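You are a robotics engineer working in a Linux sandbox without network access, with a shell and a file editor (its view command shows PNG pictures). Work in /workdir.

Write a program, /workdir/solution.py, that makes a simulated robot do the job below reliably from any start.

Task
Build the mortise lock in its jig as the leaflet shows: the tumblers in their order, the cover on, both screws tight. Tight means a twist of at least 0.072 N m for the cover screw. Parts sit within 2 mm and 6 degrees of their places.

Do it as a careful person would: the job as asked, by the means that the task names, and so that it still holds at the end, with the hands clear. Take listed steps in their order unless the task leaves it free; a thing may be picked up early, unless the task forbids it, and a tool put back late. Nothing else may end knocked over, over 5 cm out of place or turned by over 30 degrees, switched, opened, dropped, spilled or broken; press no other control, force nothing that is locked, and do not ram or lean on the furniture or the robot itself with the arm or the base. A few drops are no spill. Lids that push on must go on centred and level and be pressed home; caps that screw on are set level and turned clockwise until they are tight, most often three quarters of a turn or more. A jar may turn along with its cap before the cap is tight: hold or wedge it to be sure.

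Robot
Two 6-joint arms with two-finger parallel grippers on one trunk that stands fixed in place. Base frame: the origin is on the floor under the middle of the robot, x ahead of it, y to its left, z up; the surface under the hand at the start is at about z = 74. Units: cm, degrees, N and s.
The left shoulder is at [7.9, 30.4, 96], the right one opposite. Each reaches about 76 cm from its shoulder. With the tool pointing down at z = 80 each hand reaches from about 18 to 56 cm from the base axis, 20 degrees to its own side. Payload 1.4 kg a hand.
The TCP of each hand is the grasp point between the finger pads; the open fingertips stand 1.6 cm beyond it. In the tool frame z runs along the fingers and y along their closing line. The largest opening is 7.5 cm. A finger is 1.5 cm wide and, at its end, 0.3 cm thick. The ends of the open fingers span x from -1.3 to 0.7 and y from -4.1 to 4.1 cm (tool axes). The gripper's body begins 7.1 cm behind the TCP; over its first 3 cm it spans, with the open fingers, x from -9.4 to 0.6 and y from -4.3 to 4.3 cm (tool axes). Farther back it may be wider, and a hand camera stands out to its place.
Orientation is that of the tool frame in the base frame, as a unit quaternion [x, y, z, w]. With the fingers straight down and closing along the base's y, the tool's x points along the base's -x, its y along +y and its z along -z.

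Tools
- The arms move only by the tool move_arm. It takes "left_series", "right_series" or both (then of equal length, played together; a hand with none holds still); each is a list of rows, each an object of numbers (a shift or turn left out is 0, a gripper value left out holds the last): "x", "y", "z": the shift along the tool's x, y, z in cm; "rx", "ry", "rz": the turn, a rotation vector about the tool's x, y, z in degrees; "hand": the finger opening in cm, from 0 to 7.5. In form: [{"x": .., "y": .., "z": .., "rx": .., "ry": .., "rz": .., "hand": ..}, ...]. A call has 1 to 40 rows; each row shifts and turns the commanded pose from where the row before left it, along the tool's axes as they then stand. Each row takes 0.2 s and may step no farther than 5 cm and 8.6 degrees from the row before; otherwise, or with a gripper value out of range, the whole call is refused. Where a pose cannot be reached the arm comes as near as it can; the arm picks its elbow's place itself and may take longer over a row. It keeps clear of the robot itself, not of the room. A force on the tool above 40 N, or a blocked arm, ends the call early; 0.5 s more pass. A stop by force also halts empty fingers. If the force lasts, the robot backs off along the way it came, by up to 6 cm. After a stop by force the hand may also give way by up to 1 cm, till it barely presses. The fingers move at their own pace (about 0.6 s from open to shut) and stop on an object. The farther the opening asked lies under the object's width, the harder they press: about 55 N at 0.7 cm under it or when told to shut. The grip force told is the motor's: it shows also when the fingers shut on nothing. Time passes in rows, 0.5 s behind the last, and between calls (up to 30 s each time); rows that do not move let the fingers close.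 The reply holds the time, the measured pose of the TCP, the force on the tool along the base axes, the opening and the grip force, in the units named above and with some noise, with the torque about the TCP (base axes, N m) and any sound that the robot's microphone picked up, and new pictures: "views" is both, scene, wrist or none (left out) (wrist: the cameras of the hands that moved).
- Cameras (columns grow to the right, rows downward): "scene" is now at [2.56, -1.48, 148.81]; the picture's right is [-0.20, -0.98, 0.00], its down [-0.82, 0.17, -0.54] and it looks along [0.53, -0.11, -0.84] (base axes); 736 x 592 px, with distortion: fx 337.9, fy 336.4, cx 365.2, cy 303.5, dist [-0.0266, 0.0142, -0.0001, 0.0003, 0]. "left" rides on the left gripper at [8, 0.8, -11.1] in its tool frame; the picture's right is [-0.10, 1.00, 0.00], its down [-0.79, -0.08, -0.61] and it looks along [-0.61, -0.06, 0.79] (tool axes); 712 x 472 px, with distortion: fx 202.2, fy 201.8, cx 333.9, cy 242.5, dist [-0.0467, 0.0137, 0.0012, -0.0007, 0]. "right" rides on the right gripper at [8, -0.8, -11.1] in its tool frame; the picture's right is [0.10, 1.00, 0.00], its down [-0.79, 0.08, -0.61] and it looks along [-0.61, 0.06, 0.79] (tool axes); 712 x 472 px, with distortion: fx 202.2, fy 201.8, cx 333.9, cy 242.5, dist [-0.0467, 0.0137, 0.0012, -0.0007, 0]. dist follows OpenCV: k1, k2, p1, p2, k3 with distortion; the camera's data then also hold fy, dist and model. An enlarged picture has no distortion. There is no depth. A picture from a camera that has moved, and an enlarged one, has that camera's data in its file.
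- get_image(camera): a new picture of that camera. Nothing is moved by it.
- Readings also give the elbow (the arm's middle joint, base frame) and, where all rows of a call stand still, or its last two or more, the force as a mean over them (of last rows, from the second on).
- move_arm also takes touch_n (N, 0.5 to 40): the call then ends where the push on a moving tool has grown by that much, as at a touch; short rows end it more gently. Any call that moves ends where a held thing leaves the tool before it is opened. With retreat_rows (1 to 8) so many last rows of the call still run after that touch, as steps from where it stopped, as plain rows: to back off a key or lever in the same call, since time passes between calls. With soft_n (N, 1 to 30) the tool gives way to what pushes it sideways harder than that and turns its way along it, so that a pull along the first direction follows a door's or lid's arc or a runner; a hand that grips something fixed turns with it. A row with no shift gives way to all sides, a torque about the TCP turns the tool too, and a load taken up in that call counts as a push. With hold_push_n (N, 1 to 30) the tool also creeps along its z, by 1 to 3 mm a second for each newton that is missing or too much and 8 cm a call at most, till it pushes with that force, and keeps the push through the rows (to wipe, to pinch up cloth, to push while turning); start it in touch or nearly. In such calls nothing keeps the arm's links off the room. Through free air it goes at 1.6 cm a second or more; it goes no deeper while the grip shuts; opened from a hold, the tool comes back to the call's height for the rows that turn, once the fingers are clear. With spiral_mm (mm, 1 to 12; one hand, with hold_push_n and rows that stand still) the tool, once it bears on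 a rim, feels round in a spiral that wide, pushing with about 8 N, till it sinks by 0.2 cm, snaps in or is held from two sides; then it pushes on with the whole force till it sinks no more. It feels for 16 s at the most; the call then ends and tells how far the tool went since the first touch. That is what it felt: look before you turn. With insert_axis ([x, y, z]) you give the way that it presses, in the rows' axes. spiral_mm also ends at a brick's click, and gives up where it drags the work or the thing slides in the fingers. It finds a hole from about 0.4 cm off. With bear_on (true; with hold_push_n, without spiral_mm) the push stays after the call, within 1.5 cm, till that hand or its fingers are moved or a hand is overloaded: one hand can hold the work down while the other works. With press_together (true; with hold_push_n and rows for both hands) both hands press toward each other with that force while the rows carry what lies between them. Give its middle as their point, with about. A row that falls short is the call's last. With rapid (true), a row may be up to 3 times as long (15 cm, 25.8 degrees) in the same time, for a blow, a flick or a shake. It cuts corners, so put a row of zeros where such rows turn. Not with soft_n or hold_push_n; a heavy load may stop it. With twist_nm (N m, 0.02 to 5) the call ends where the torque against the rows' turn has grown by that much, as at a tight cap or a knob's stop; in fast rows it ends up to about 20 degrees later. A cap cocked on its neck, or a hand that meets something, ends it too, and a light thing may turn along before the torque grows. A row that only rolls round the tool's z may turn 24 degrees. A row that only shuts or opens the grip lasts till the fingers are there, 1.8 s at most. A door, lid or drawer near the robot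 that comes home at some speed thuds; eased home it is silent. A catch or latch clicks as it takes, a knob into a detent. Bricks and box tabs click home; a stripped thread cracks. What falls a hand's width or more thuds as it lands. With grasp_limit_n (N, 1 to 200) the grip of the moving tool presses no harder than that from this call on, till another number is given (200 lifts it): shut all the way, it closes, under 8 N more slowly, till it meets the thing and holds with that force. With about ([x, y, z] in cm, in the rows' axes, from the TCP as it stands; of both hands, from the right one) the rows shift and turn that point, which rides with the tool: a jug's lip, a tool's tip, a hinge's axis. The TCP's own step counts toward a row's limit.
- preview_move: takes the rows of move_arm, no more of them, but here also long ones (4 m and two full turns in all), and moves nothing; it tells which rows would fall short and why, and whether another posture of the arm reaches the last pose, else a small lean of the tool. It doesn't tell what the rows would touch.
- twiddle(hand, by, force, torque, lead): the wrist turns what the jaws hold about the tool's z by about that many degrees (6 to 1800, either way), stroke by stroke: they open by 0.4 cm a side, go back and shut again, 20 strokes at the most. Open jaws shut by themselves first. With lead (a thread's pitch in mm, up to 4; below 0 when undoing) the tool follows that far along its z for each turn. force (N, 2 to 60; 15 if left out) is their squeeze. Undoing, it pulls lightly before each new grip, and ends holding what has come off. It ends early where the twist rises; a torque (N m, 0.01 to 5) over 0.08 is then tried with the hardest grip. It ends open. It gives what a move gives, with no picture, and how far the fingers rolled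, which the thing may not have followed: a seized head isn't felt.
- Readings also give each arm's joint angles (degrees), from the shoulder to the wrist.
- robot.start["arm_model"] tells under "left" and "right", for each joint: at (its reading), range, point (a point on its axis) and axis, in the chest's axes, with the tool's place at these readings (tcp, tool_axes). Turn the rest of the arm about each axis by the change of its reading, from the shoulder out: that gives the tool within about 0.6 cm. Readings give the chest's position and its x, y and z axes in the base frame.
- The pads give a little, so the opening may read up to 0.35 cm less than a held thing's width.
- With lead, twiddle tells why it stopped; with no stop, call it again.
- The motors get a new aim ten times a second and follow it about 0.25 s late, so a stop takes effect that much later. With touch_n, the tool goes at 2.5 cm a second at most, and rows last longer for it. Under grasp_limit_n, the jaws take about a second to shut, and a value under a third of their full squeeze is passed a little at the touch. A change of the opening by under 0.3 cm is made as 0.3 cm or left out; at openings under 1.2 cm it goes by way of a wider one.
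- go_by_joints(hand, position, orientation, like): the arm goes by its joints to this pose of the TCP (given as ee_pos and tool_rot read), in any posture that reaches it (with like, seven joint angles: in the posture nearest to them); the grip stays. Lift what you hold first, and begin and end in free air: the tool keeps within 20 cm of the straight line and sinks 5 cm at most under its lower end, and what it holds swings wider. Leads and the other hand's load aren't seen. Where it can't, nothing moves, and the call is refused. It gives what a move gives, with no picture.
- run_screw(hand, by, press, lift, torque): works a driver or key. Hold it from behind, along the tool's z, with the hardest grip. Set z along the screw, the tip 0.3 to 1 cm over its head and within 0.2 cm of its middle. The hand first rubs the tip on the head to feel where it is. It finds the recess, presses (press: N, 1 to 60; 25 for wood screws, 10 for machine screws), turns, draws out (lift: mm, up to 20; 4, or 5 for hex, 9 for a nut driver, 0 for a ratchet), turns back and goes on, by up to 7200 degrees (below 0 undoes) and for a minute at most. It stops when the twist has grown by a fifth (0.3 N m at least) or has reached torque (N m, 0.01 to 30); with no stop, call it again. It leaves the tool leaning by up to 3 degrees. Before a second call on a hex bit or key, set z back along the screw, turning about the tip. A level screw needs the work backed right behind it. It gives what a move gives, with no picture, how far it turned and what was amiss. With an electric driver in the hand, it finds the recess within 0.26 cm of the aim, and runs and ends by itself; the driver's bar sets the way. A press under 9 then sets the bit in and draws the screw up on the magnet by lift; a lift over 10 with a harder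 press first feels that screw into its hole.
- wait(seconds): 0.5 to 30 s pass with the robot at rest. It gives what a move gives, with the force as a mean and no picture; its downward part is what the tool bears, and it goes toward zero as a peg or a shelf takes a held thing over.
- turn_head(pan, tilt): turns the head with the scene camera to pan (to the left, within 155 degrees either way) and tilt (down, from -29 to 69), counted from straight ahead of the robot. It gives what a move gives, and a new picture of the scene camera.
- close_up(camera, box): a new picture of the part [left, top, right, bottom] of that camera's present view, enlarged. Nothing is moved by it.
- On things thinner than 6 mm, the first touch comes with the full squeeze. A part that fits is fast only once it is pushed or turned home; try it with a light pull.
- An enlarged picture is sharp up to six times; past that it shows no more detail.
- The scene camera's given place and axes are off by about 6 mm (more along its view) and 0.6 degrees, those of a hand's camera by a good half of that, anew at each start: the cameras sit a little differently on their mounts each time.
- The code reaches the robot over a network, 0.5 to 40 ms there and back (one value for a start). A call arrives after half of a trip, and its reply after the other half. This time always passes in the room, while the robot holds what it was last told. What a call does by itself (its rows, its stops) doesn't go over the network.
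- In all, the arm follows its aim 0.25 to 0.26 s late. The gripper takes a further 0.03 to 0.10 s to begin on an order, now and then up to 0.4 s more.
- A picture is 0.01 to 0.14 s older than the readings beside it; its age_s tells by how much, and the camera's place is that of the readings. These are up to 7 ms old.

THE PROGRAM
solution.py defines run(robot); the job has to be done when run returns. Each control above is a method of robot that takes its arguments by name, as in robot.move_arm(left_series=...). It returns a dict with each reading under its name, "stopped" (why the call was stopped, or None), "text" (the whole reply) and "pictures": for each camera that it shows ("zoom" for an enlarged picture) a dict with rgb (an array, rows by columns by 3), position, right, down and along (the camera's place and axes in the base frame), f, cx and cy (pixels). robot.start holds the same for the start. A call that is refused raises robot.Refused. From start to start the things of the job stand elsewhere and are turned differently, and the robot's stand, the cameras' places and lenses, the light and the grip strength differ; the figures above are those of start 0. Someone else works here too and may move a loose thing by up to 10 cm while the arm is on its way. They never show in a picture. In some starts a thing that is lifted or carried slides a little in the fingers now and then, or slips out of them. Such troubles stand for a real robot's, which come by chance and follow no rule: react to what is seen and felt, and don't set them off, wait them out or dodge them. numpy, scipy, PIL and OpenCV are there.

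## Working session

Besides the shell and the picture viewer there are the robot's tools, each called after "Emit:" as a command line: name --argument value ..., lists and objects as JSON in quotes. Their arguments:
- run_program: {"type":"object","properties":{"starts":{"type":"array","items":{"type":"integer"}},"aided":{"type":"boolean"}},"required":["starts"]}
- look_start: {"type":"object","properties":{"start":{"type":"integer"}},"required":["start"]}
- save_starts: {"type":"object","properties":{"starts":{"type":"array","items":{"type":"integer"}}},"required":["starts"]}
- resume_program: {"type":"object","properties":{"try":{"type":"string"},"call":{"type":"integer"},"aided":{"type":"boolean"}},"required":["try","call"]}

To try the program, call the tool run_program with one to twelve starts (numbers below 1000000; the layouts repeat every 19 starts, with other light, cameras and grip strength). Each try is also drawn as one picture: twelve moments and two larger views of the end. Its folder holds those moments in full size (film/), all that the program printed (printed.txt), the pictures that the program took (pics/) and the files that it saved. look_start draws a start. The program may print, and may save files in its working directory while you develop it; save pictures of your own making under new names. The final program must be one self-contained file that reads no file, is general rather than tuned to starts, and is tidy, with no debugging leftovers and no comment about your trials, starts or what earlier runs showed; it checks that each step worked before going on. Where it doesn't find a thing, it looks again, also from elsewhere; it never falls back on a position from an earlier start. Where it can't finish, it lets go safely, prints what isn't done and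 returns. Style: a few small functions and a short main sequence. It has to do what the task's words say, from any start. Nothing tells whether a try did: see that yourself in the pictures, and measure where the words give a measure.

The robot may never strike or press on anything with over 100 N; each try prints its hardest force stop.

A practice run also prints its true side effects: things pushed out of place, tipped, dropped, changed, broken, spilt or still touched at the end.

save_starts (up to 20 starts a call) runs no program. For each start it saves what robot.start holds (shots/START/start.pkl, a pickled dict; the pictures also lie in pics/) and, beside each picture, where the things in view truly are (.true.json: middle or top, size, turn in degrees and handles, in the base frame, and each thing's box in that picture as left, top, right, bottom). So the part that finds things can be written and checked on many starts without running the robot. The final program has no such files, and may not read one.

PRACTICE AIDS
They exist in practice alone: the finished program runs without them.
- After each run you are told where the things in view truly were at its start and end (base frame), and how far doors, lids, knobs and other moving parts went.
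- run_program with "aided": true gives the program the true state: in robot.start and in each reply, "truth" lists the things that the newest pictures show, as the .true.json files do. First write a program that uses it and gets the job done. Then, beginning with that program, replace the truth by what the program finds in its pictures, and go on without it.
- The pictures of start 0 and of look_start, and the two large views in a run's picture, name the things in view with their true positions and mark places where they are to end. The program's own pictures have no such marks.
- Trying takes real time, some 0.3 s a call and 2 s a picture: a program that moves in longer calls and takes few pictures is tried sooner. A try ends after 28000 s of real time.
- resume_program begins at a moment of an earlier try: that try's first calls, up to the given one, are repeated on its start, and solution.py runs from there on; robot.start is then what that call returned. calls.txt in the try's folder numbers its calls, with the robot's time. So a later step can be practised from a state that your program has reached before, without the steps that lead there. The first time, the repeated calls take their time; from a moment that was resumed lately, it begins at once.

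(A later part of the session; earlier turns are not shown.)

```bash
cd /workdir/dev; ls; wc -l v_*.py x_log*.py; cat m
```

```text
alld.py
an1.py
ba0.pkl
ba0.py
bak48
bak54
bak67
base0.py
cal.py
cal7.pkl
case.pkl
case2.pkl
case2.py
case_fit.py
driver.pkl
driver.py
ed.py
finger.pkl
finger.py
k10.pkl
kin0.py
lg
m
mk.py
parts.pkl
parts.py
rect.py
refine.py
seq.sh
sheet.py
show.py
t1.py
t10.py
t11.py
t12.py
t13.py
t14.py
t15.py
t16.py
t2.py
t20.py
t21.py
t22.py
t23.py
t24.py
t25.py
t26.py
t3.py
t4.py
t40.py
t41.py
t42.py
t43.py
t43v.py
t44.py
t45.py
t46.py
t47.py
t48.py
t49.py
t5.py
t50.py
t51.py
t51f.py
t52.py
t53.py
t53f.py
t54.py
t55.py
t6.py
t7.py
t8.py
t9.py
t_a.py
t_arm.py
t_col.py
t_det.py
tools.py
v_arm.py
v_case.py
v_cell.py
v_chain.py
v_drive.py
v_geom.py
v_hand.py
v_job.py
v_kit.py
v_parts.py
v_scene.py
x11.py
x13.py
x14.py
x16.py
x17.py
x18.py
x22.py
x23.py
x25.py
x26.py
x27.py
x28.py
x29.py
x30.py
x31.py
x32.py
x33.py
x34.py
x35.py
x36.py
x37.py
x38.py
x39.py
x_log.py
x_log2.py
x_prof.py
   216 v_arm.py
    37 v_case.py
   193 v_cell.py
    74 v_chain.py
   191 v_drive.py
   404 v_geom.py
   453 v_hand.py
   124 v_job.py
   109 v_kit.py
    70 v_parts.py
   224 v_scene.py
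    54 x_log.py
    48 x_log2.py
  2197 total
#!/bin/bash
cd /workdir/dev; python3 mk.py v_geom v_case v_parts v_chain v_arm v_scene v_kit v_cell v_hand v_drive v_job "$@"
```

```bash
cd /workdir/dev; cat v_geom.py
```

```text
from functools import cached_property
from itertools import product

import cv2
import numpy as np
from numpy.linalg import inv
from scipy.optimize import least_squares
from scipy.spatial import ConvexHull
from scipy.spatial.transform import Rotation


# ---------------------------------------------------------------- poses (4 x 4 matrices, cm and degrees)

def shift(x=0.0, y=0.0, z=0.0):
    T = np.eye(4)
    T[:3, 3] = x, y, z
    return T


def turn(x=0.0, y=0.0, z=0.0):
    T = np.eye(4)
    T[:3, :3] = cv2.Rodrigues(np.radians([x, y, z]).astype(float))[0]
    return T


def apply(T, points):
    return np.asarray(points, float) @ T[:3, :3].T + T[:3, 3]


def carry(T, balls):
    """Balls (x, y, z, radius) under each of a stack of poses."""
    points = balls[..., :3] @ T[..., :3, :3].swapaxes(-1, -2) + T[..., None, :3, 3]
    return np.concatenate([points, np.broadcast_to(balls[..., 3:4], (*points.shape[:-1], 1))], -1)


def rotvec(T):
    return Rotation.from_matrix(T[..., :3, :3]).as_rotvec(degrees=True)


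def standing_on(base):
    """A turn that makes this direction point down."""
    return turn(y=np.degrees(np.arccos(-base[2].clip(-1, 1)))) @ turn(z=-np.degrees(np.arctan2(base[1], base[0])))


def as_pose(six):
    return shift(*six[:3]) @ turn(*six[3:])


def as_six(T):
    return np.concatenate([T[..., :3, 3], rotvec(T)], -1)


def yaw_of(T):
    return np.degrees(np.arctan2(T[1, 0] - T[0, 1], T[0, 0] + T[1, 1]))


def wrap(angle):
    return (angle + 180) % 360 - 180


def norm(v):
    return float(np.linalg.norm(v))


# ---------------------------------------------------------------- shapes made of convex pieces

def box(x0, x1, y0, y1, z0, z1):
    return np.array([(x, y, z) for x in (x0, x1) for y in (y0, y1) for z in (z0, z1)], float)


def lathe(x, y, *rings, sides=24):
    """Upright round body through rings given as (radius, z)."""
    a = np.arange(sides) * 2 * np.pi / sides
    return np.vstack([np.c_[x + r * np.cos(a), y + r * np.sin(a), np.full(sides, z)] for r, z in rings])


def disc(x, y, r, z0, z1, sides=24):
    return lathe(x, y, (r, z0), (r, z1), sides=sides)


def rod(*rings, sides=16):
    """Round body along x through rings given as (radius, x)."""
    return lathe(0, 0, *rings, sides=sides)[:, [2, 0, 1]]


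def plate(outline, z0, z1):
    return np.array([(x, y, z) for x, y in outline for z in (z0, z1)], float)


def hull(points):
    """Face planes of a convex piece, and its edges with the normals to either side."""
    h = ConvexHull(points)
    ends, normals = [], []
    for i, (corners, others) in enumerate(zip(h.simplices, h.neighbors)):
        for k, j in enumerate(others):
            if i < j and h.equations[i, :3] @ h.equations[j, :3] < 0.9999:
                ends.append(np.delete(corners, k))
                normals.append((h.equations[i, :3], h.equations[j, :3]))
    return np.unique(h.equations.round(6), axis=0), np.array(ends), np.array(normals)


def ray_span(planes, points, eye):
    """The stretch of each sight line, from the point (0) to the eye (1), that lies inside a convex piece."""
    height = points @ planes[:, :3].T + planes[:, 3]
    slope = planes[:, :3] @ eye + planes[:, 3] - height
    t = -height / np.where(np.abs(slope) < 1e-9, 1e-9, slope)
    return np.where(slope < 0, t, 0).max(1).clip(0), np.where(slope >= 0, t, 1).min(1).clip(None, 1)


class Shape:
    """A rigid thing. Each piece is a cloud of corner points, or a tuple of such a cloud and the holes in it.

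    colours names each piece's colour; the last name also goes for the remaining pieces.
    """

    def __init__(self, *pieces, colours='grey'):
        self.colours = (colours.split() + colours.split()[-1:] * len(pieces))[:len(pieces)]
        self.pieces, self.clouds = [], []
        corners, ends, normals, hollow = [], [], [], []
        for piece in pieces:
            clouds = piece if isinstance(piece, tuple) else (piece,)
            self.clouds.append(clouds)
            self.pieces.append([])
            for k, cloud in enumerate(clouds):
                planes, e, n = hull(cloud)
                self.pieces[-1].append(planes)
                ends.append(e + sum(map(len, corners)))
                normals.append(n)
                hollow += [k > 0] * len(e)
                corners.append(cloud)
        self.corners, self.ends, self.normals = np.vstack(corners), np.vstack(ends), np.vstack(normals)
        self.hollow = np.array(hollow)
        self.crease = (self.normals[:, 0] * self.normals[:, 1]).sum(1) < 0.85
        self.points = np.insert(self.corners, 3, 0, 1)  # the corners as balls without size
        self.middle = (self.corners.min(0) + self.corners.max(0)) / 2
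        self.radius = np.linalg.norm(self.corners - self.middle, axis=1).max()

    @cached_property
    def inside(self):
        """Points strewn through the shape."""
        points = np.random.default_rng(0).uniform(self.corners.min(0), self.corners.max(0), (400, 3))
        return points[self.gaps(points, 1) < 0.05]

    @cached_property
    def bases(self):
        """The directions that may point down when the shape has come to rest: its -z, then those after a tumble."""
        solids, faces = [clouds[0] for clouds in self.clouds], hull(self.corners)[0]
        centre = np.average([cloud.mean(0) for cloud in solids], 0, [ConvexHull(cloud).volume for cloud in solids])
        heights = -(faces[:, :3] @ centre + faces[:, 3])
        stable = ((centre + heights[:, None] * faces[:, :3]) @ faces[:, :3].T + faces[:, 3]).max(1) < 0.002
        bases = [(0, 0, -1)]
        for k in np.argsort(heights):
            if stable[k] and heights[k] < 2.6 * heights.min() and (np.array(bases) @ faces[k, :3]).max() < 0.8:
                bases.append(faces[k, :3])
        return np.array(bases, float)

    def hides(self, points, eye, slack=0.03):
        """Which points (in the shape's frame) the shape hides from the eye; the eye's own housing does not count."""
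        hidden = np.zeros(len(points), bool)
        sight = eye - points
        reach = np.linalg.norm(sight, axis=1)
        sight /= reach[:, None]
        for (body, *holes), (cloud, *_) in zip(self.pieces, self.clouds):
            middle = cloud.mean(0)
            near = np.linalg.norm(np.cross(middle - points, sight), axis=1) < np.linalg.norm(cloud - middle, axis=1).max()
            i = np.flatnonzero(near & ~hidden)
            if len(i):
                a, b = ray_span(body, points[i], eye)
                inside = (b - a).clip(0) * (b < 1)
                for hole in holes:
                    c, d = ray_span(hole, points[i], eye)
                    inside -= (np.minimum(b, d) - np.maximum(a, c)).clip(0)
                hidden[i] = (inside * reach[i] > 0.001) & (b * reach[i] > slack)
        return hidden

    def gaps(self, points, reach):
        """At least how far points (in the shape's frame) are from the shape, up to reach; negative inside it."""
        gap = np.full(len(points), float(reach))
        near = np.flatnonzero(np.linalg.norm(points - self.middle, axis=1) < self.radius + reach)
        for (planes, *_), (cloud, *_) in zip(self.pieces, self.clouds):
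            i = near[((points[near] > cloud.min(0) - reach) & (points[near] < cloud.max(0) + reach)).all(1)]
            gap[i] = np.minimum(gap[i], (points[i] @ planes[:, :3].T + planes[:, 3]).max(1))
        return gap

    def samples(self, eye, spacing):
        """Places on the edges that face the eye: corner numbers and the fraction between them."""
        a, b = self.corners[self.ends[:, 0]], self.corners[self.ends[:, 1]]
        facing = np.einsum('ekj,ej->ek', self.normals, eye - a) > 0
        shown = np.where(self.hollow, self.crease, (facing[:, 0] != facing[:, 1]) | self.crease & facing[:, 0])
        total = np.r_[0, np.cumsum(np.linalg.norm(b - a, axis=1) * shown)]
        along = np.arange(spacing / 2, total[-1], spacing)
        e = np.searchsorted(total, along) - 1
        return self.ends[e], ((along - total[e]) / (total[e + 1] - total[e]))[:, None]

    def edges(self, eye, spacing):
        """Visible edge points and their directions."""
        ends, t = self.samples(eye, spacing)
        a, b = self.corners[ends[:, 0]], self.corners[ends[:, 1]]
        points = a + t * (b - a)
        seen = ~self.hides(points, eye)
        return points[seen], ((b - a) / np.linalg.norm(b - a, axis=1)[:, None])[seen]


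def clearance(items, balls, reach=3.0):
    """For each set of balls (x, y, z, radius), its least gap to the placed shapes, up to reach."""
    flat = balls.reshape(-1, 4)
    gap = np.full(len(flat), reach)
    for (shape, T), chosen in product(items, (flat[:, 3] < 0.5, flat[:, 3] >= 0.5)):
        radii = flat[chosen, 3]
        gap[chosen] = np.minimum(gap[chosen], shape.gaps(apply(inv(T), flat[chosen, :3]), reach + radii.max(initial=0)) - radii)
    return gap.reshape(balls.shape[:-1]).min(-1)


# ---------------------------------------------------------------- pictures and edge fitting

# log(red / green) and log(blue / green) of the colours on the bench
HUES = dict(mat=(-0.49, -0.25), blue=(-0.4, 0.47), grey=(0, 0), green=(-1.0, -0.62), red=(0.9, -0.1), gold=(0.15, -0.6))


class View:
    """An undistorted picture with its camera's pose."""

    def __init__(self, picture, pose=None):
        self.rgb = np.ascontiguousarray(picture['rgb'])
        self.f, self.centre = picture['f'], np.array([picture['cx'], picture['cy']])
        self.size = np.array(self.rgb.shape[1::-1])
        self.pose = camera_pose(picture) if pose is None else pose

    @cached_property
    def smooth(self):
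        return cv2.GaussianBlur(np.sqrt(self.rgb.astype(np.float32) + 12) * 16, (0, 0), 0.9)

    @cached_property
    def colours(self):
        """A mask for each colour's name. Glare passes for gold too, and grey takes in all from black to white."""
        rgb = cv2.GaussianBlur(self.rgb, (0, 0), 0.8)
        log, light = np.log(rgb + np.float32(8)), rgb.max(2)
        u, v = log[..., 0] - log[..., 1], log[..., 2] - log[..., 1]
        nearest = np.argmin([(u - a) ** 2 + (v - b) ** 2 for a, b in HUES.values()], 0)
        masks = {name: nearest == k for k, name in enumerate(HUES)}
        grey = masks['grey'] | (light < 28) & (nearest < 2)
        return dict(masks, grey=grey, black=grey & (light < 85), dark=grey & (light < 150), steel=grey & (light > 70),
                    white=grey & (light > 130), gold=masks['gold'] | grey & (light > 200) & (v < -0.12), ground=nearest < 2)

    def pixels(self, points):
        v = apply(inv(self.pose), points)
        return v[..., :2] / np.maximum(v[..., 2:], 0.1) * self.f + self.centre

    def sight(self, pixels):
        flat = (np.asarray(pixels, float) - self.centre) / self.f
        return np.concatenate([flat, np.ones_like(flat[..., :1])], -1) @ self.pose[:3, :3].T

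    def on_level(self, pixels, z):
        ray = self.sight(pixels)
        return self.pose[:3, 3] + ray * (z - self.pose[2, 3]) / ray[..., 2:]

    def holds(self, pixels, margin=3):
        return ((pixels > margin) & (pixels < self.size - 1 - margin)).all(-1)

    def scale(self, point):
        """Pixels per cm at a point."""
        return self.f / max(apply(inv(self.pose), point)[2], 1.0)

    def steps(self, pixels, normals, reach):
        """Strength of the colour step at each whole offset along the normals."""
        offsets = np.arange(-reach - 1, reach + 2)
        line = pixels[:, None] + offsets[None, :, None] * normals[:, None]
        across = normals[:, None, ::-1] * [1, -1]
        profile = sum(cv2.remap(self.smooth, (line + k * across).astype(np.float32), None, cv2.INTER_LINEAR,
                                borderMode=cv2.BORDER_REPLICATE) for k in (-2, 0, 2)) / 3
        return np.linalg.norm(profile[:, 2:] - profile[:, :-2], axis=2) / 2


def camera_pose(picture):
    T = shift(*picture['position'])
    T[:3, :3] = Rotation.from_matrix(np.c_[picture['right'], picture['down'], picture['along']]).as_matrix()
    return T


def image_normals(view, points, directions):
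    pixels = view.pixels(points)
    tangent = view.pixels(points + 0.01 * directions) - pixels
    return pixels, tangent[:, ::-1] * [1, -1] / (np.linalg.norm(tangent, axis=1)[:, None] + 1e-9)


def edge_candidates(view, pixels, normals, reach, keep=5):
    """Offsets and strengths of the clearest picture edges across each model edge point."""
    step = view.steps(pixels, normals, reach)
    left, mid, right = step[:, :-2], step[:, 1:-1], step[:, 2:]
    offset = np.arange(1 - reach, reach) + (0.5 * (right - left) / np.maximum(2 * mid - left - right, 1e-6)).clip(-1, 1)
    strength = ((mid >= left) & (mid > right)) * mid ** 2 / (mid ** 2 + 25) * mid ** 0.25 / 2
    best = np.argsort(-strength, axis=1)[:, :keep]
    return np.take_along_axis(offset, best, 1), np.take_along_axis(strength, best, 1)


def shown(view, points, blockers):
    """Which points the view shows past the blockers."""
    seen = view.holds(view.pixels(points))
    for shape, T in blockers:
        seen[seen] = ~shape.hides(apply(inv(T), points[seen]), apply(inv(T), view.pose[:3, 3]))
    return seen


def visible_edges(view, items, blockers=(), spacing=5):
    """Edge points and directions (base frame) of placed shapes that the view shows past the blockers."""
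    points, directions = [], []
    for shape, T in items:
        P, D = shape.edges(apply(inv(T), view.pose[:3, 3]), spacing / view.scale(apply(T, shape.middle)))
        P, D = apply(T, P), D @ T[:3, :3].T
        seen = shown(view, P, [(other, U) for other, U in [*items, *blockers] if other is not shape or U is not T])
        points.append(P[seen])
        directions.append(D[seen])
    return np.vstack(points), np.vstack(directions)


def moved(M, items):
    return [(shape, M @ T) for shape, T in items]


def edge_field(view, shrink):
    """Direction of the picture's edges, as doubled angles weighted by a saturating strength."""
    small = cv2.resize(view.smooth, None, fx=1 / shrink, fy=1 / shrink, interpolation=cv2.INTER_AREA)
    gx, gy = cv2.Sobel(small, -1, 1, 0) / 8, cv2.Sobel(small, -1, 0, 1) / 8
    xx, yy, xy = (gx * gx).sum(2), (gy * gy).sum(2), (gx * gy).sum(2)
    return cv2.GaussianBlur(np.dstack([xx - yy, 2 * xy]) / (xx + yy + 30)[..., None], (0, 0), 0.8)


def doubled(normals):
    return np.c_[normals[:, 0] ** 2 - normals[:, 1] ** 2, 2 * normals[:, 0] * normals[:, 1]]


def slide(field, shrink, pixels, weights, r):
    """The weighted sum of a shrunk field's channels at some pixels, for each of their shifts by up to r of its cells."""
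    spots = np.round((pixels + 0.5) / shrink - 0.5).astype(int)
    low = spots.min(0)
    width, height = spots.max(0) - low + 1
    stamp = np.zeros((height, width, field.shape[2]), np.float32)
    np.add.at(stamp, (spots[:, 1] - low[1], spots[:, 0] - low[0]), weights)
    area = cv2.warpAffine(field, np.c_[np.eye(2), r - low], (width + 2 * r, height + 2 * r), flags=cv2.INTER_NEAREST)
    return cv2.matchTemplate(area, stamp, cv2.TM_CCORR)


def search(view, items, reach, blockers=(), rolls=(0,), zooms=(1,)):
    """A rigid shift (base frame) that lays placed shapes onto the picture, within reach cm across the view."""
    P, D = visible_edges(view, items, blockers, 4)
    if len(P) < 12:
        return np.eye(4)
    middle, eye = P.mean(0), view.pose[:3, 3]
    scale, sight = view.scale(middle), (middle - eye) / norm(middle - eye)
    shrink = int(np.clip(round(scale / 22), 2, 4))
    field, r, found = edge_field(view, shrink), int(reach * scale / shrink) + 1, []
    for roll, zoom in product(rolls, zooms):
        M = shift(*(eye + (middle - eye) / zoom)) @ turn(*(sight * roll)) @ shift(*-middle)
        pixels, normals = image_normals(view, apply(M, P), D @ M[:3, :3].T)
        _, score, _, at = cv2.minMaxLoc(slide(field, shrink, pixels, doubled(normals), r))
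        found.append((score, shift(*view.pose[:3, :2] @ (np.array(at) - r) * shrink / scale / zoom) @ M))
    return max(found, key=lambda f: f[0])[1]


def fit(views, items, frame, slack, spread=4.0, blockers=(), expected=None):
    """Move placed shapes as one until their edges lie on the pictures' edges, starting about spread pixels off.

    slack is how far (three shifts, three turns, along the axes of frame) they may be from where they are
    expected. Returns the move (base frame) and how well their edges are found (0 to 1).
    """
    M, stiffness = np.eye(4), np.diag(1 / np.square(slack))
    expected = frame if expected is None else expected
    for wide, narrow in (spread, spread / 2), (spread / 2, 1.2), (1.5, 1.0):
        F, J, offset, strength = M @ frame, [], [], []
        for view in views:
            P, D = visible_edges(view, moved(M, items), blockers)
            if len(P):
                pixels, normals = image_normals(view, P, D)
                G = np.stack([((view.pixels(P + axis * 1e-3) - pixels) * normals).sum(1) * 1e3 for axis in F[:3, :3].T], 1)
                J.append(np.c_[G, np.radians(np.cross(apply(inv(F), P), G))])
                o, s = edge_candidates(view, pixels, normals, int(2.5 * wide + 3))
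                offset.append(o)
                strength.append(s)
        if sum(map(len, J)) < 12:
            return M, 0.0
        J, offset, strength, x = np.vstack(J), np.vstack(offset), np.vstack(strength), np.zeros(6)
        pull = stiffness @ as_six(inv(expected) @ F)
        for sigma in np.geomspace(wide, narrow, 14):
            like = strength * np.exp(-0.5 * ((offset - (J @ x)[:, None]) / sigma) ** 2)
            total = like.sum(1)
            w = total / (total + 0.35) / (1 + sigma) ** 2
            A = J.T @ (J * w[:, None]) + stiffness
            x = np.linalg.solve(A, J.T @ (w * (like * offset).sum(1) / (total + 1e-9)) - pull)
        M = F @ as_pose(x) @ inv(frame)
    return M, float(np.mean(total / (total + 0.1)))


def locate(views, items, frame, slack, blockers, reach, turns=(np.eye(4),), spread=5, **scope):
    """Like fit, but tried also from the best matches within reach cm, for each of some turns about the frame's origin."""
    turns = [shift(*frame[:3, 3]) @ rotation @ shift(*-frame[:3, 3]) for rotation in turns]
    starts = [search(views[0], moved(M, items), reach, blockers, **scope) @ M for M in turns]
    if norm((starts[0] @ frame - frame)[:3, 3]) * views[0].scale(frame[:3, 3]) > spread:
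        starts.insert(0, np.eye(4))
    if len(views) > 1:
        sight = (frame - views[0].pose)[:3, 3]
        starts += [shift(*sight * depth / norm(sight)) @ starts[-1] for depth in (-reach, reach)]
    fits = [fit(views, moved(M, items), M @ frame, slack, spread, blockers, frame) for M in starts]
    k = np.argmax([quality + 0.02 * (k == 0) for k, (_, quality) in enumerate(fits)])
    return fits[k][0] @ starts[k], fits[k][1]
```

```bash
cd /workdir/dev; cat v_scene.py
```

```text
# ---------------------------------------------------------------- finding things

BENCH = 14, 102, -80, 66  # the stretch of x and y that the head searches
FLAT = 1, 1, 0.3, 3, 3, 10  # how loosely a thing that lies on the bench is fitted
SURE, LIKELY = 1.4, 1.0  # scores of a find


def overhead(views, x0, x1, y0, y1, scale=14):
    """Views from one spot, redrawn as one picture that looks straight down on a stretch of the table."""
    eye = views[0].pose[:3, 3]
    size = int((y1 - y0) * scale), int((x1 - x0) * scale)
    rgb, f, centre = np.zeros((*size[::-1], 3), np.uint8), scale * (eye[2] - TABLE), scale * np.array([y1 - eye[1], x1 - eye[0]])
    pose = shift(*eye) @ turn(z=90) @ DOWN
    for view in views:
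        H = lens_matrix(view.f, view.centre) @ (inv(view.pose) @ pose)[:3, :3] @ inv(lens_matrix(f, centre))
        layer = cv2.warpPerspective(cv2.cvtColor(view.rgb, cv2.COLOR_RGB2RGBA), H, size, flags=cv2.INTER_LINEAR | cv2.WARP_INVERSE_MAP)
        inside, layer = layer[..., 3] == 255, layer[..., :3]
        shared = inside & rgb.any(2)
        rgb[inside] = (layer[inside] * (rgb[shared].sum() + 1.0) / (layer[shared].sum() + 1.0)).clip(0, 255)
    return View(dict(rgb=rgb, f=f, cx=centre[0], cy=centre[1]), pose)


def lens_matrix(f, centre):
    return np.array([[f, 0, centre[0]], [0, f, centre[1]], [0, 0, 1]])


def survey(robot):
    """The whole bench as the head sees it, put together from enlarged pictures."""
    lens = robot.turn_head(pan=-7, tilt=60)['pictures']['scene']
    size = np.array(lens['rgb'].shape[1::-1])
    tile = (size / 3.85).astype(int)
    columns = np.linspace(0, size[0] - tile[0], 4)
    rows = (lens['cy'] - 0.38 * lens['f'] + (tile[1] - 8) * np.arange(-1, 2)).clip(0)
    corners = [*product(columns[1:3], rows[:1]), *[(x, y) for y in rows[1:] for x in columns[[1, 2, 0, 3]]]]
    pictures = [robot.close_up(camera='scene', box=[int(v) for v in np.r_[c, c + tile]])['pictures']['zoom'] for c in corners]
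    return overhead([View(p) for p in pictures], *BENCH)


def paint(view, shape, T, origin=(0, 0), size=None):
    """A patch of the view in which each piece of a placed shape bears its number from 1, its holes 255."""
    labels = np.zeros(tuple(view.size if size is None else size)[::-1], np.uint8)
    for k, clouds in sorted(enumerate(shape.clouds), key=lambda piece: (piece[1][0] @ T[2, :3]).max()):
        for hole, cloud in enumerate(clouds):
            outline = cv2.convexHull(np.round((view.pixels(apply(T, cloud)) - origin) * 8).clip(-1e6, 1e6).astype(np.int32))
            cv2.fillConvexPoly(labels, outline, 255 if hole else k + 1, shift=3)
    return labels


def stencil(view, shape, T, shrink):
    """Where each of a placed shape's colours should show, and the ground around it, as weights over a patch."""
    pixels, rim = view.pixels(apply(T, shape.corners)), int(0.3 * view.scale(T[:3, 3])) + 1
    origin = (pixels.min(0).clip(-view.size) - rim) // shrink * shrink
    size = ((pixels.max(0).clip(0, 2 * view.size) + rim - origin) // shrink + 1).clip(1).astype(int)
    labels = paint(view, shape, T, origin, size * shrink)
    areas = {name: np.isin(labels, [k + 1 for k, c in enumerate(shape.colours) if c == name]) for name in set(shape.colours)}
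    total = sum(np.sqrt(area.sum()) for area in areas.values())
    weights = {name: area / (np.sqrt(area.sum()) * total + 1e-6) for name, area in areas.items()}
    ring = (cv2.dilate(labels, np.ones((2 * rim + 1,) * 2)) > 0) & (labels == 0)
    weights['ground'] = 0.7 * ring / (ring.sum() + 1)
    return origin // shrink, {name: shrunk(w, shrink) * shrink ** 2 for name, w in weights.items()}


def shrunk(image, shrink):
    return cv2.resize(image.astype(np.float32), None, fx=1 / shrink, fy=1 / shrink, interpolation=cv2.INTER_AREA)


def colour_match(view, masks, shape, T, reach=0.0, shrink=1):
    """The best level shift, within reach cm, of a placed shape over the (shrunk) masks of a view, and its score."""
    origin, weights = stencil(view, shape, T, shrink)
    r, total = int(reach * view.scale(T[:3, 3]) / shrink), -0.7
    for name, w in weights.items():
        patch = cv2.warpAffine(masks[name], np.c_[np.eye(2), r - origin], np.add(w.shape[::-1], 2 * r), flags=cv2.INTER_NEAREST)
        total = total + cv2.matchTemplate(patch, w, cv2.TM_CCORR)
    _, score, _, at = cv2.minMaxLoc(total)
    middle = apply(T, shape.middle)
    return score, shift(*view.on_level(view.pixels(middle) + (np.array(at) - r) * shrink, middle[2]) - middle) @ T


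def turned(attitude=np.eye(4), most=180):
    return [turn(z=yaw) @ attitude for yaw in range(-most, most, 12)]


def lying(shape, attitude, x, y, level):
    """The pose of a shape that rests on a level in that attitude, with its middle at x, y."""
    points = apply(attitude, np.vstack([shape.corners, shape.middle]))
    return shift(x - points[-1, 0], y - points[-1, 1], level - points[:-1, 2].min()) @ attitude


def scan(top, masks, shape, attitudes, level, count=6):
    """The likeliest poses of a shape in an overhead view, by its colours alone."""
    shrink = int(np.clip(shape.radius / 1.2, 2, 7))
    masks = {name: shrunk(masks[name], shrink) for name in {*shape.colours, 'ground'}}
    clues = cv2.blur(masks[shape.colours[0]], (4, 4)) > 0.6
    spots = top.on_level(np.argwhere(clues)[:, ::-1] * shrink, level + shape.middle[2])[:, :2]
    cell = (top.pose[2, 3] - TABLE) / 3
    cells, found = np.round(spots / cell), []
    for key in np.unique(cells, axis=0):
        low, high = (f(spots[(cells == key).all(1)], 0) for f in (np.min, np.max))
        reach = (high - low).max() / 2 + shape.radius * 0.7
        found += [colour_match(top, masks, shape, lying(shape, attitude, *(low + high) / 2, level), reach, shrink)
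                  for attitude in attitudes]
    return [max((colour_match(top, masks, shape, around(shape, T, turn(z=a)), 0.2 + shape.radius / 5, shrink) for a in range(-6, 7, 3)),
                key=lambda f: f[0]) for T in leaders(shape, found, count, 1.5, 30)]


def leaders(shape, found, count, distance, angle):
    """The best few of some scored poses, no two of them alike."""
    best = []
    for _, T in sorted(found, key=lambda f: -f[0]):
        if len(best) < count and not any(alike(shape, T, U, distance, angle) for U in best):
            best.append(T)
    return best


def around(shape, T, rotation):
    """A placed shape's pose after a turn about its middle."""
    middle = apply(T, shape.middle)
    return shift(*middle) @ rotation @ shift(*-middle) @ T


def alike(shape, T, U, distance, angle):
    return norm(apply(T, shape.middle) - apply(U, shape.middle)) < distance and norm(rotvec(inv(T) @ U)) < angle


def on_table(top):
    """The colour masks of an overhead view, without what lies beyond the mat."""
    mat = cv2.morphologyEx(top.colours['mat'].astype(np.uint8), cv2.MORPH_OPEN, np.ones((9, 9)))
    outline = cv2.convexHull(max(cv2.findContours(mat, cv2.RETR_EXTERNAL, cv2.CHAIN_APPROX_SIMPLE)[0], key=cv2.contourArea))
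    inside = cv2.erode(cv2.fillConvexPoly(np.zeros_like(mat), outline, 1), np.ones((9, 9))) > 0
    return {name: mask & inside for name, mask in top.colours.items()}


def without(top, masks, items, rim=2, fade=True):
    """The masks with placed shapes counted as ground, and unless they are to show through, less their colours."""
    covered = np.any([paint(top, shape, T) for shape, T in items] + [masks['ground'] & False], 0)
    covered = cv2.dilate(covered.astype(np.uint8), np.ones((2 * rim + 1,) * 2)) > 0
    return {name: mask | covered if name == 'ground' else mask & ~(covered & fade) for name, mask in masks.items()}


def detect(top, masks, shape, attitudes, level, slack):
    """Poses of a shape in an overhead view, best first, each with a score up to 2 from its colours and edges."""
    found = []
    for score, T in scan(top, masks, shape, attitudes, level):
        if score > 0.1:
            M, quality = fit([top], [(shape, T)], shift(*apply(T, shape.middle)), slack, 2 + shape.radius / 2)
            found.append((score + quality, M @ T))
    return sorted(found, key=lambda f: -f[0])


def sightings(top, masks, part, level, all_ways):
    """Like detect, for a part that stands upright or lies in any way; where it was sought in vain, it comes later."""
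    found = [f for base in part.bases[:None if all_ways else 1]
             for f in detect(top, masks, part.looks, turned(standing_on(base)), level, FLAT)]
    return sorted(found, key=lambda f: 0.3 * sum(alike(part.shape, f[1], T, 1.5, 181) for T in part.decoys) - f[0])


def white_rests(top, masks):
    """The white rails, rings and blocks that parts are stored on, as placed shapes. A screw's glint is smaller or ragged."""
    white, rests = cv2.morphologyEx(masks['white'].astype(np.uint8), cv2.MORPH_OPEN, np.ones((3, 3))), []
    for outline in cv2.findContours(white, cv2.RETR_EXTERNAL, cv2.CHAIN_APPROX_SIMPLE)[0]:
        frame = cv2.minAreaRect(outline)
        if cv2.contourArea(outline) > np.clip(0.68 * np.prod(frame[1]), 65, 150):
            rests.append((Shape(plate(top.on_level(cv2.boxPoints(frame), BOARD + 0.7)[:, :2], BOARD, BOARD + 1.1)), np.eye(4)))
    return rests


def own_colour(view, shape, point):
    """What each pixel says for or against a shape by its colours, glints aside. The spring is told by its fine texture."""
    kernel = cv2.getStructuringElement(cv2.MORPH_ELLIPSE, (2 * int(0.15 * view.scale(point)) + 1,) * 2)
    if shape is SPRING:
        light = np.log(cv2.GaussianBlur(view.rgb.max(2).astype(np.float32), (0, 0), 0.7) + 8)
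        texture = cv2.morphologyEx(light, cv2.MORPH_CLOSE, kernel) - cv2.morphologyEx(light, cv2.MORPH_OPEN, kernel)
        return 1.2 * cv2.morphologyEx(texture, cv2.MORPH_OPEN, kernel).clip(0, 0.5) - 0.3
    mask = np.any([view.colours[name] for name in set(shape.colours)], 0).astype(np.float32)
    return 0.4 * cv2.morphologyEx(mask, cv2.MORPH_CLOSE, kernel) - 0.38


class Clues:
    """What views from several sides show of a shape near a point: its colours, and edges that no known thing accounts for."""

    def __init__(self, views, shape, point, known):
        self.shape, self.known, self.fields = shape, known, []
        for view in views:
            shrink = int(np.clip(round(view.scale(point) / 12), 2, 6))
            old = np.zeros(view.rgb.shape[:2], np.float32)
            old[tuple(view.pixels(visible_edges(view, known, (), 2)[0]).astype(int).T[::-1])] = 1
            fresh = (1 - 2.2 * cv2.GaussianBlur(np.float32(shrunk(old, shrink) > 0), (0, 0), 0.9)).clip(0)
            field = np.dstack([edge_field(view, shrink) * fresh[..., None], shrunk(own_colour(view, shape, point), shrink)])
            self.fields.append((view, shrink, field))

    def best(self, T, shifts=np.zeros((1, 3)), hidden=True):
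        """The score of the best shift of the shape from a pose, and the pose then. What is hidden is left out, if asked."""
        middle, inside, scores = apply(T, self.shape.middle), apply(T, self.shape.inside), np.zeros(len(shifts))
        for view, shrink, field in self.fields:
            P, D = visible_edges(view, [(self.shape, T)], self.known * hidden, 0.12 * view.scale(middle))
            if len(P):
                (pixels, normals), inner = image_normals(view, P, D), view.pixels(inside[shown(view, inside, self.known * hidden)])
                weights = np.vstack([np.insert(doubled(normals), 2, 0, 1), np.tile([0, 0, len(P) / (len(inner) + 1)], (len(inner), 1))])
                x, y = np.round((view.pixels(middle + shifts) - view.pixels(middle)) / shrink).astype(int).T
                r = np.abs([x, y]).max()
                scores += slide(field, shrink, np.vstack([pixels, inner]), weights, r)[y + r, x + r] / np.sqrt(len(P)) - np.sqrt(len(P)) / 20
        return scores.max(), shift(*shifts[scores.argmax()]) @ T


def cloud_of_shifts(reach, step, heights):
    across = np.arange(-reach, reach + step / 2, step)
    return np.array(list(product(across, across, heights)))


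def rummage(clues, point, reach, guesses):
    """The likeliest poses of a shape that lies anyhow within reach of a point, narrowed down from these guesses and random ones."""
    shape, rng, attitudes = clues.shape, np.random.default_rng(0), np.tile(np.eye(4), (20000, 1, 1))
    attitudes[:, :3, :3] = Rotation.random(len(attitudes), 0).as_matrix()
    heights = np.ptp(attitudes[:, 2, :3] @ shape.corners.T, axis=1)
    shifts = cloud_of_shifts(reach, max(0.15, reach / 45), np.arange(-1.8, 1.9, 0.3))
    found = [clues.best(shift(*point) @ A @ shift(*-shape.middle), shifts, False) for A in attitudes[heights < heights.min() + 1.8][:500]]
    shifts = cloud_of_shifts(0.4, 0.08, np.arange(-0.4, 0.41, 0.08))
    for count, spread in (14, 14), (7, 9), (4, 6), (3, 3.5):
        found = [clues.best(around(shape, T, turn(*rng.normal(0, spread / shape.radius ** 0.5, 3) * (k > 0))), shifts, count < 5)
                 for T, k in product(leaders(shape, found, count, 0.7, 20) + guesses, range(16))]
        guesses = []
    return leaders(shape, found, 3, 0.7, 20)
```

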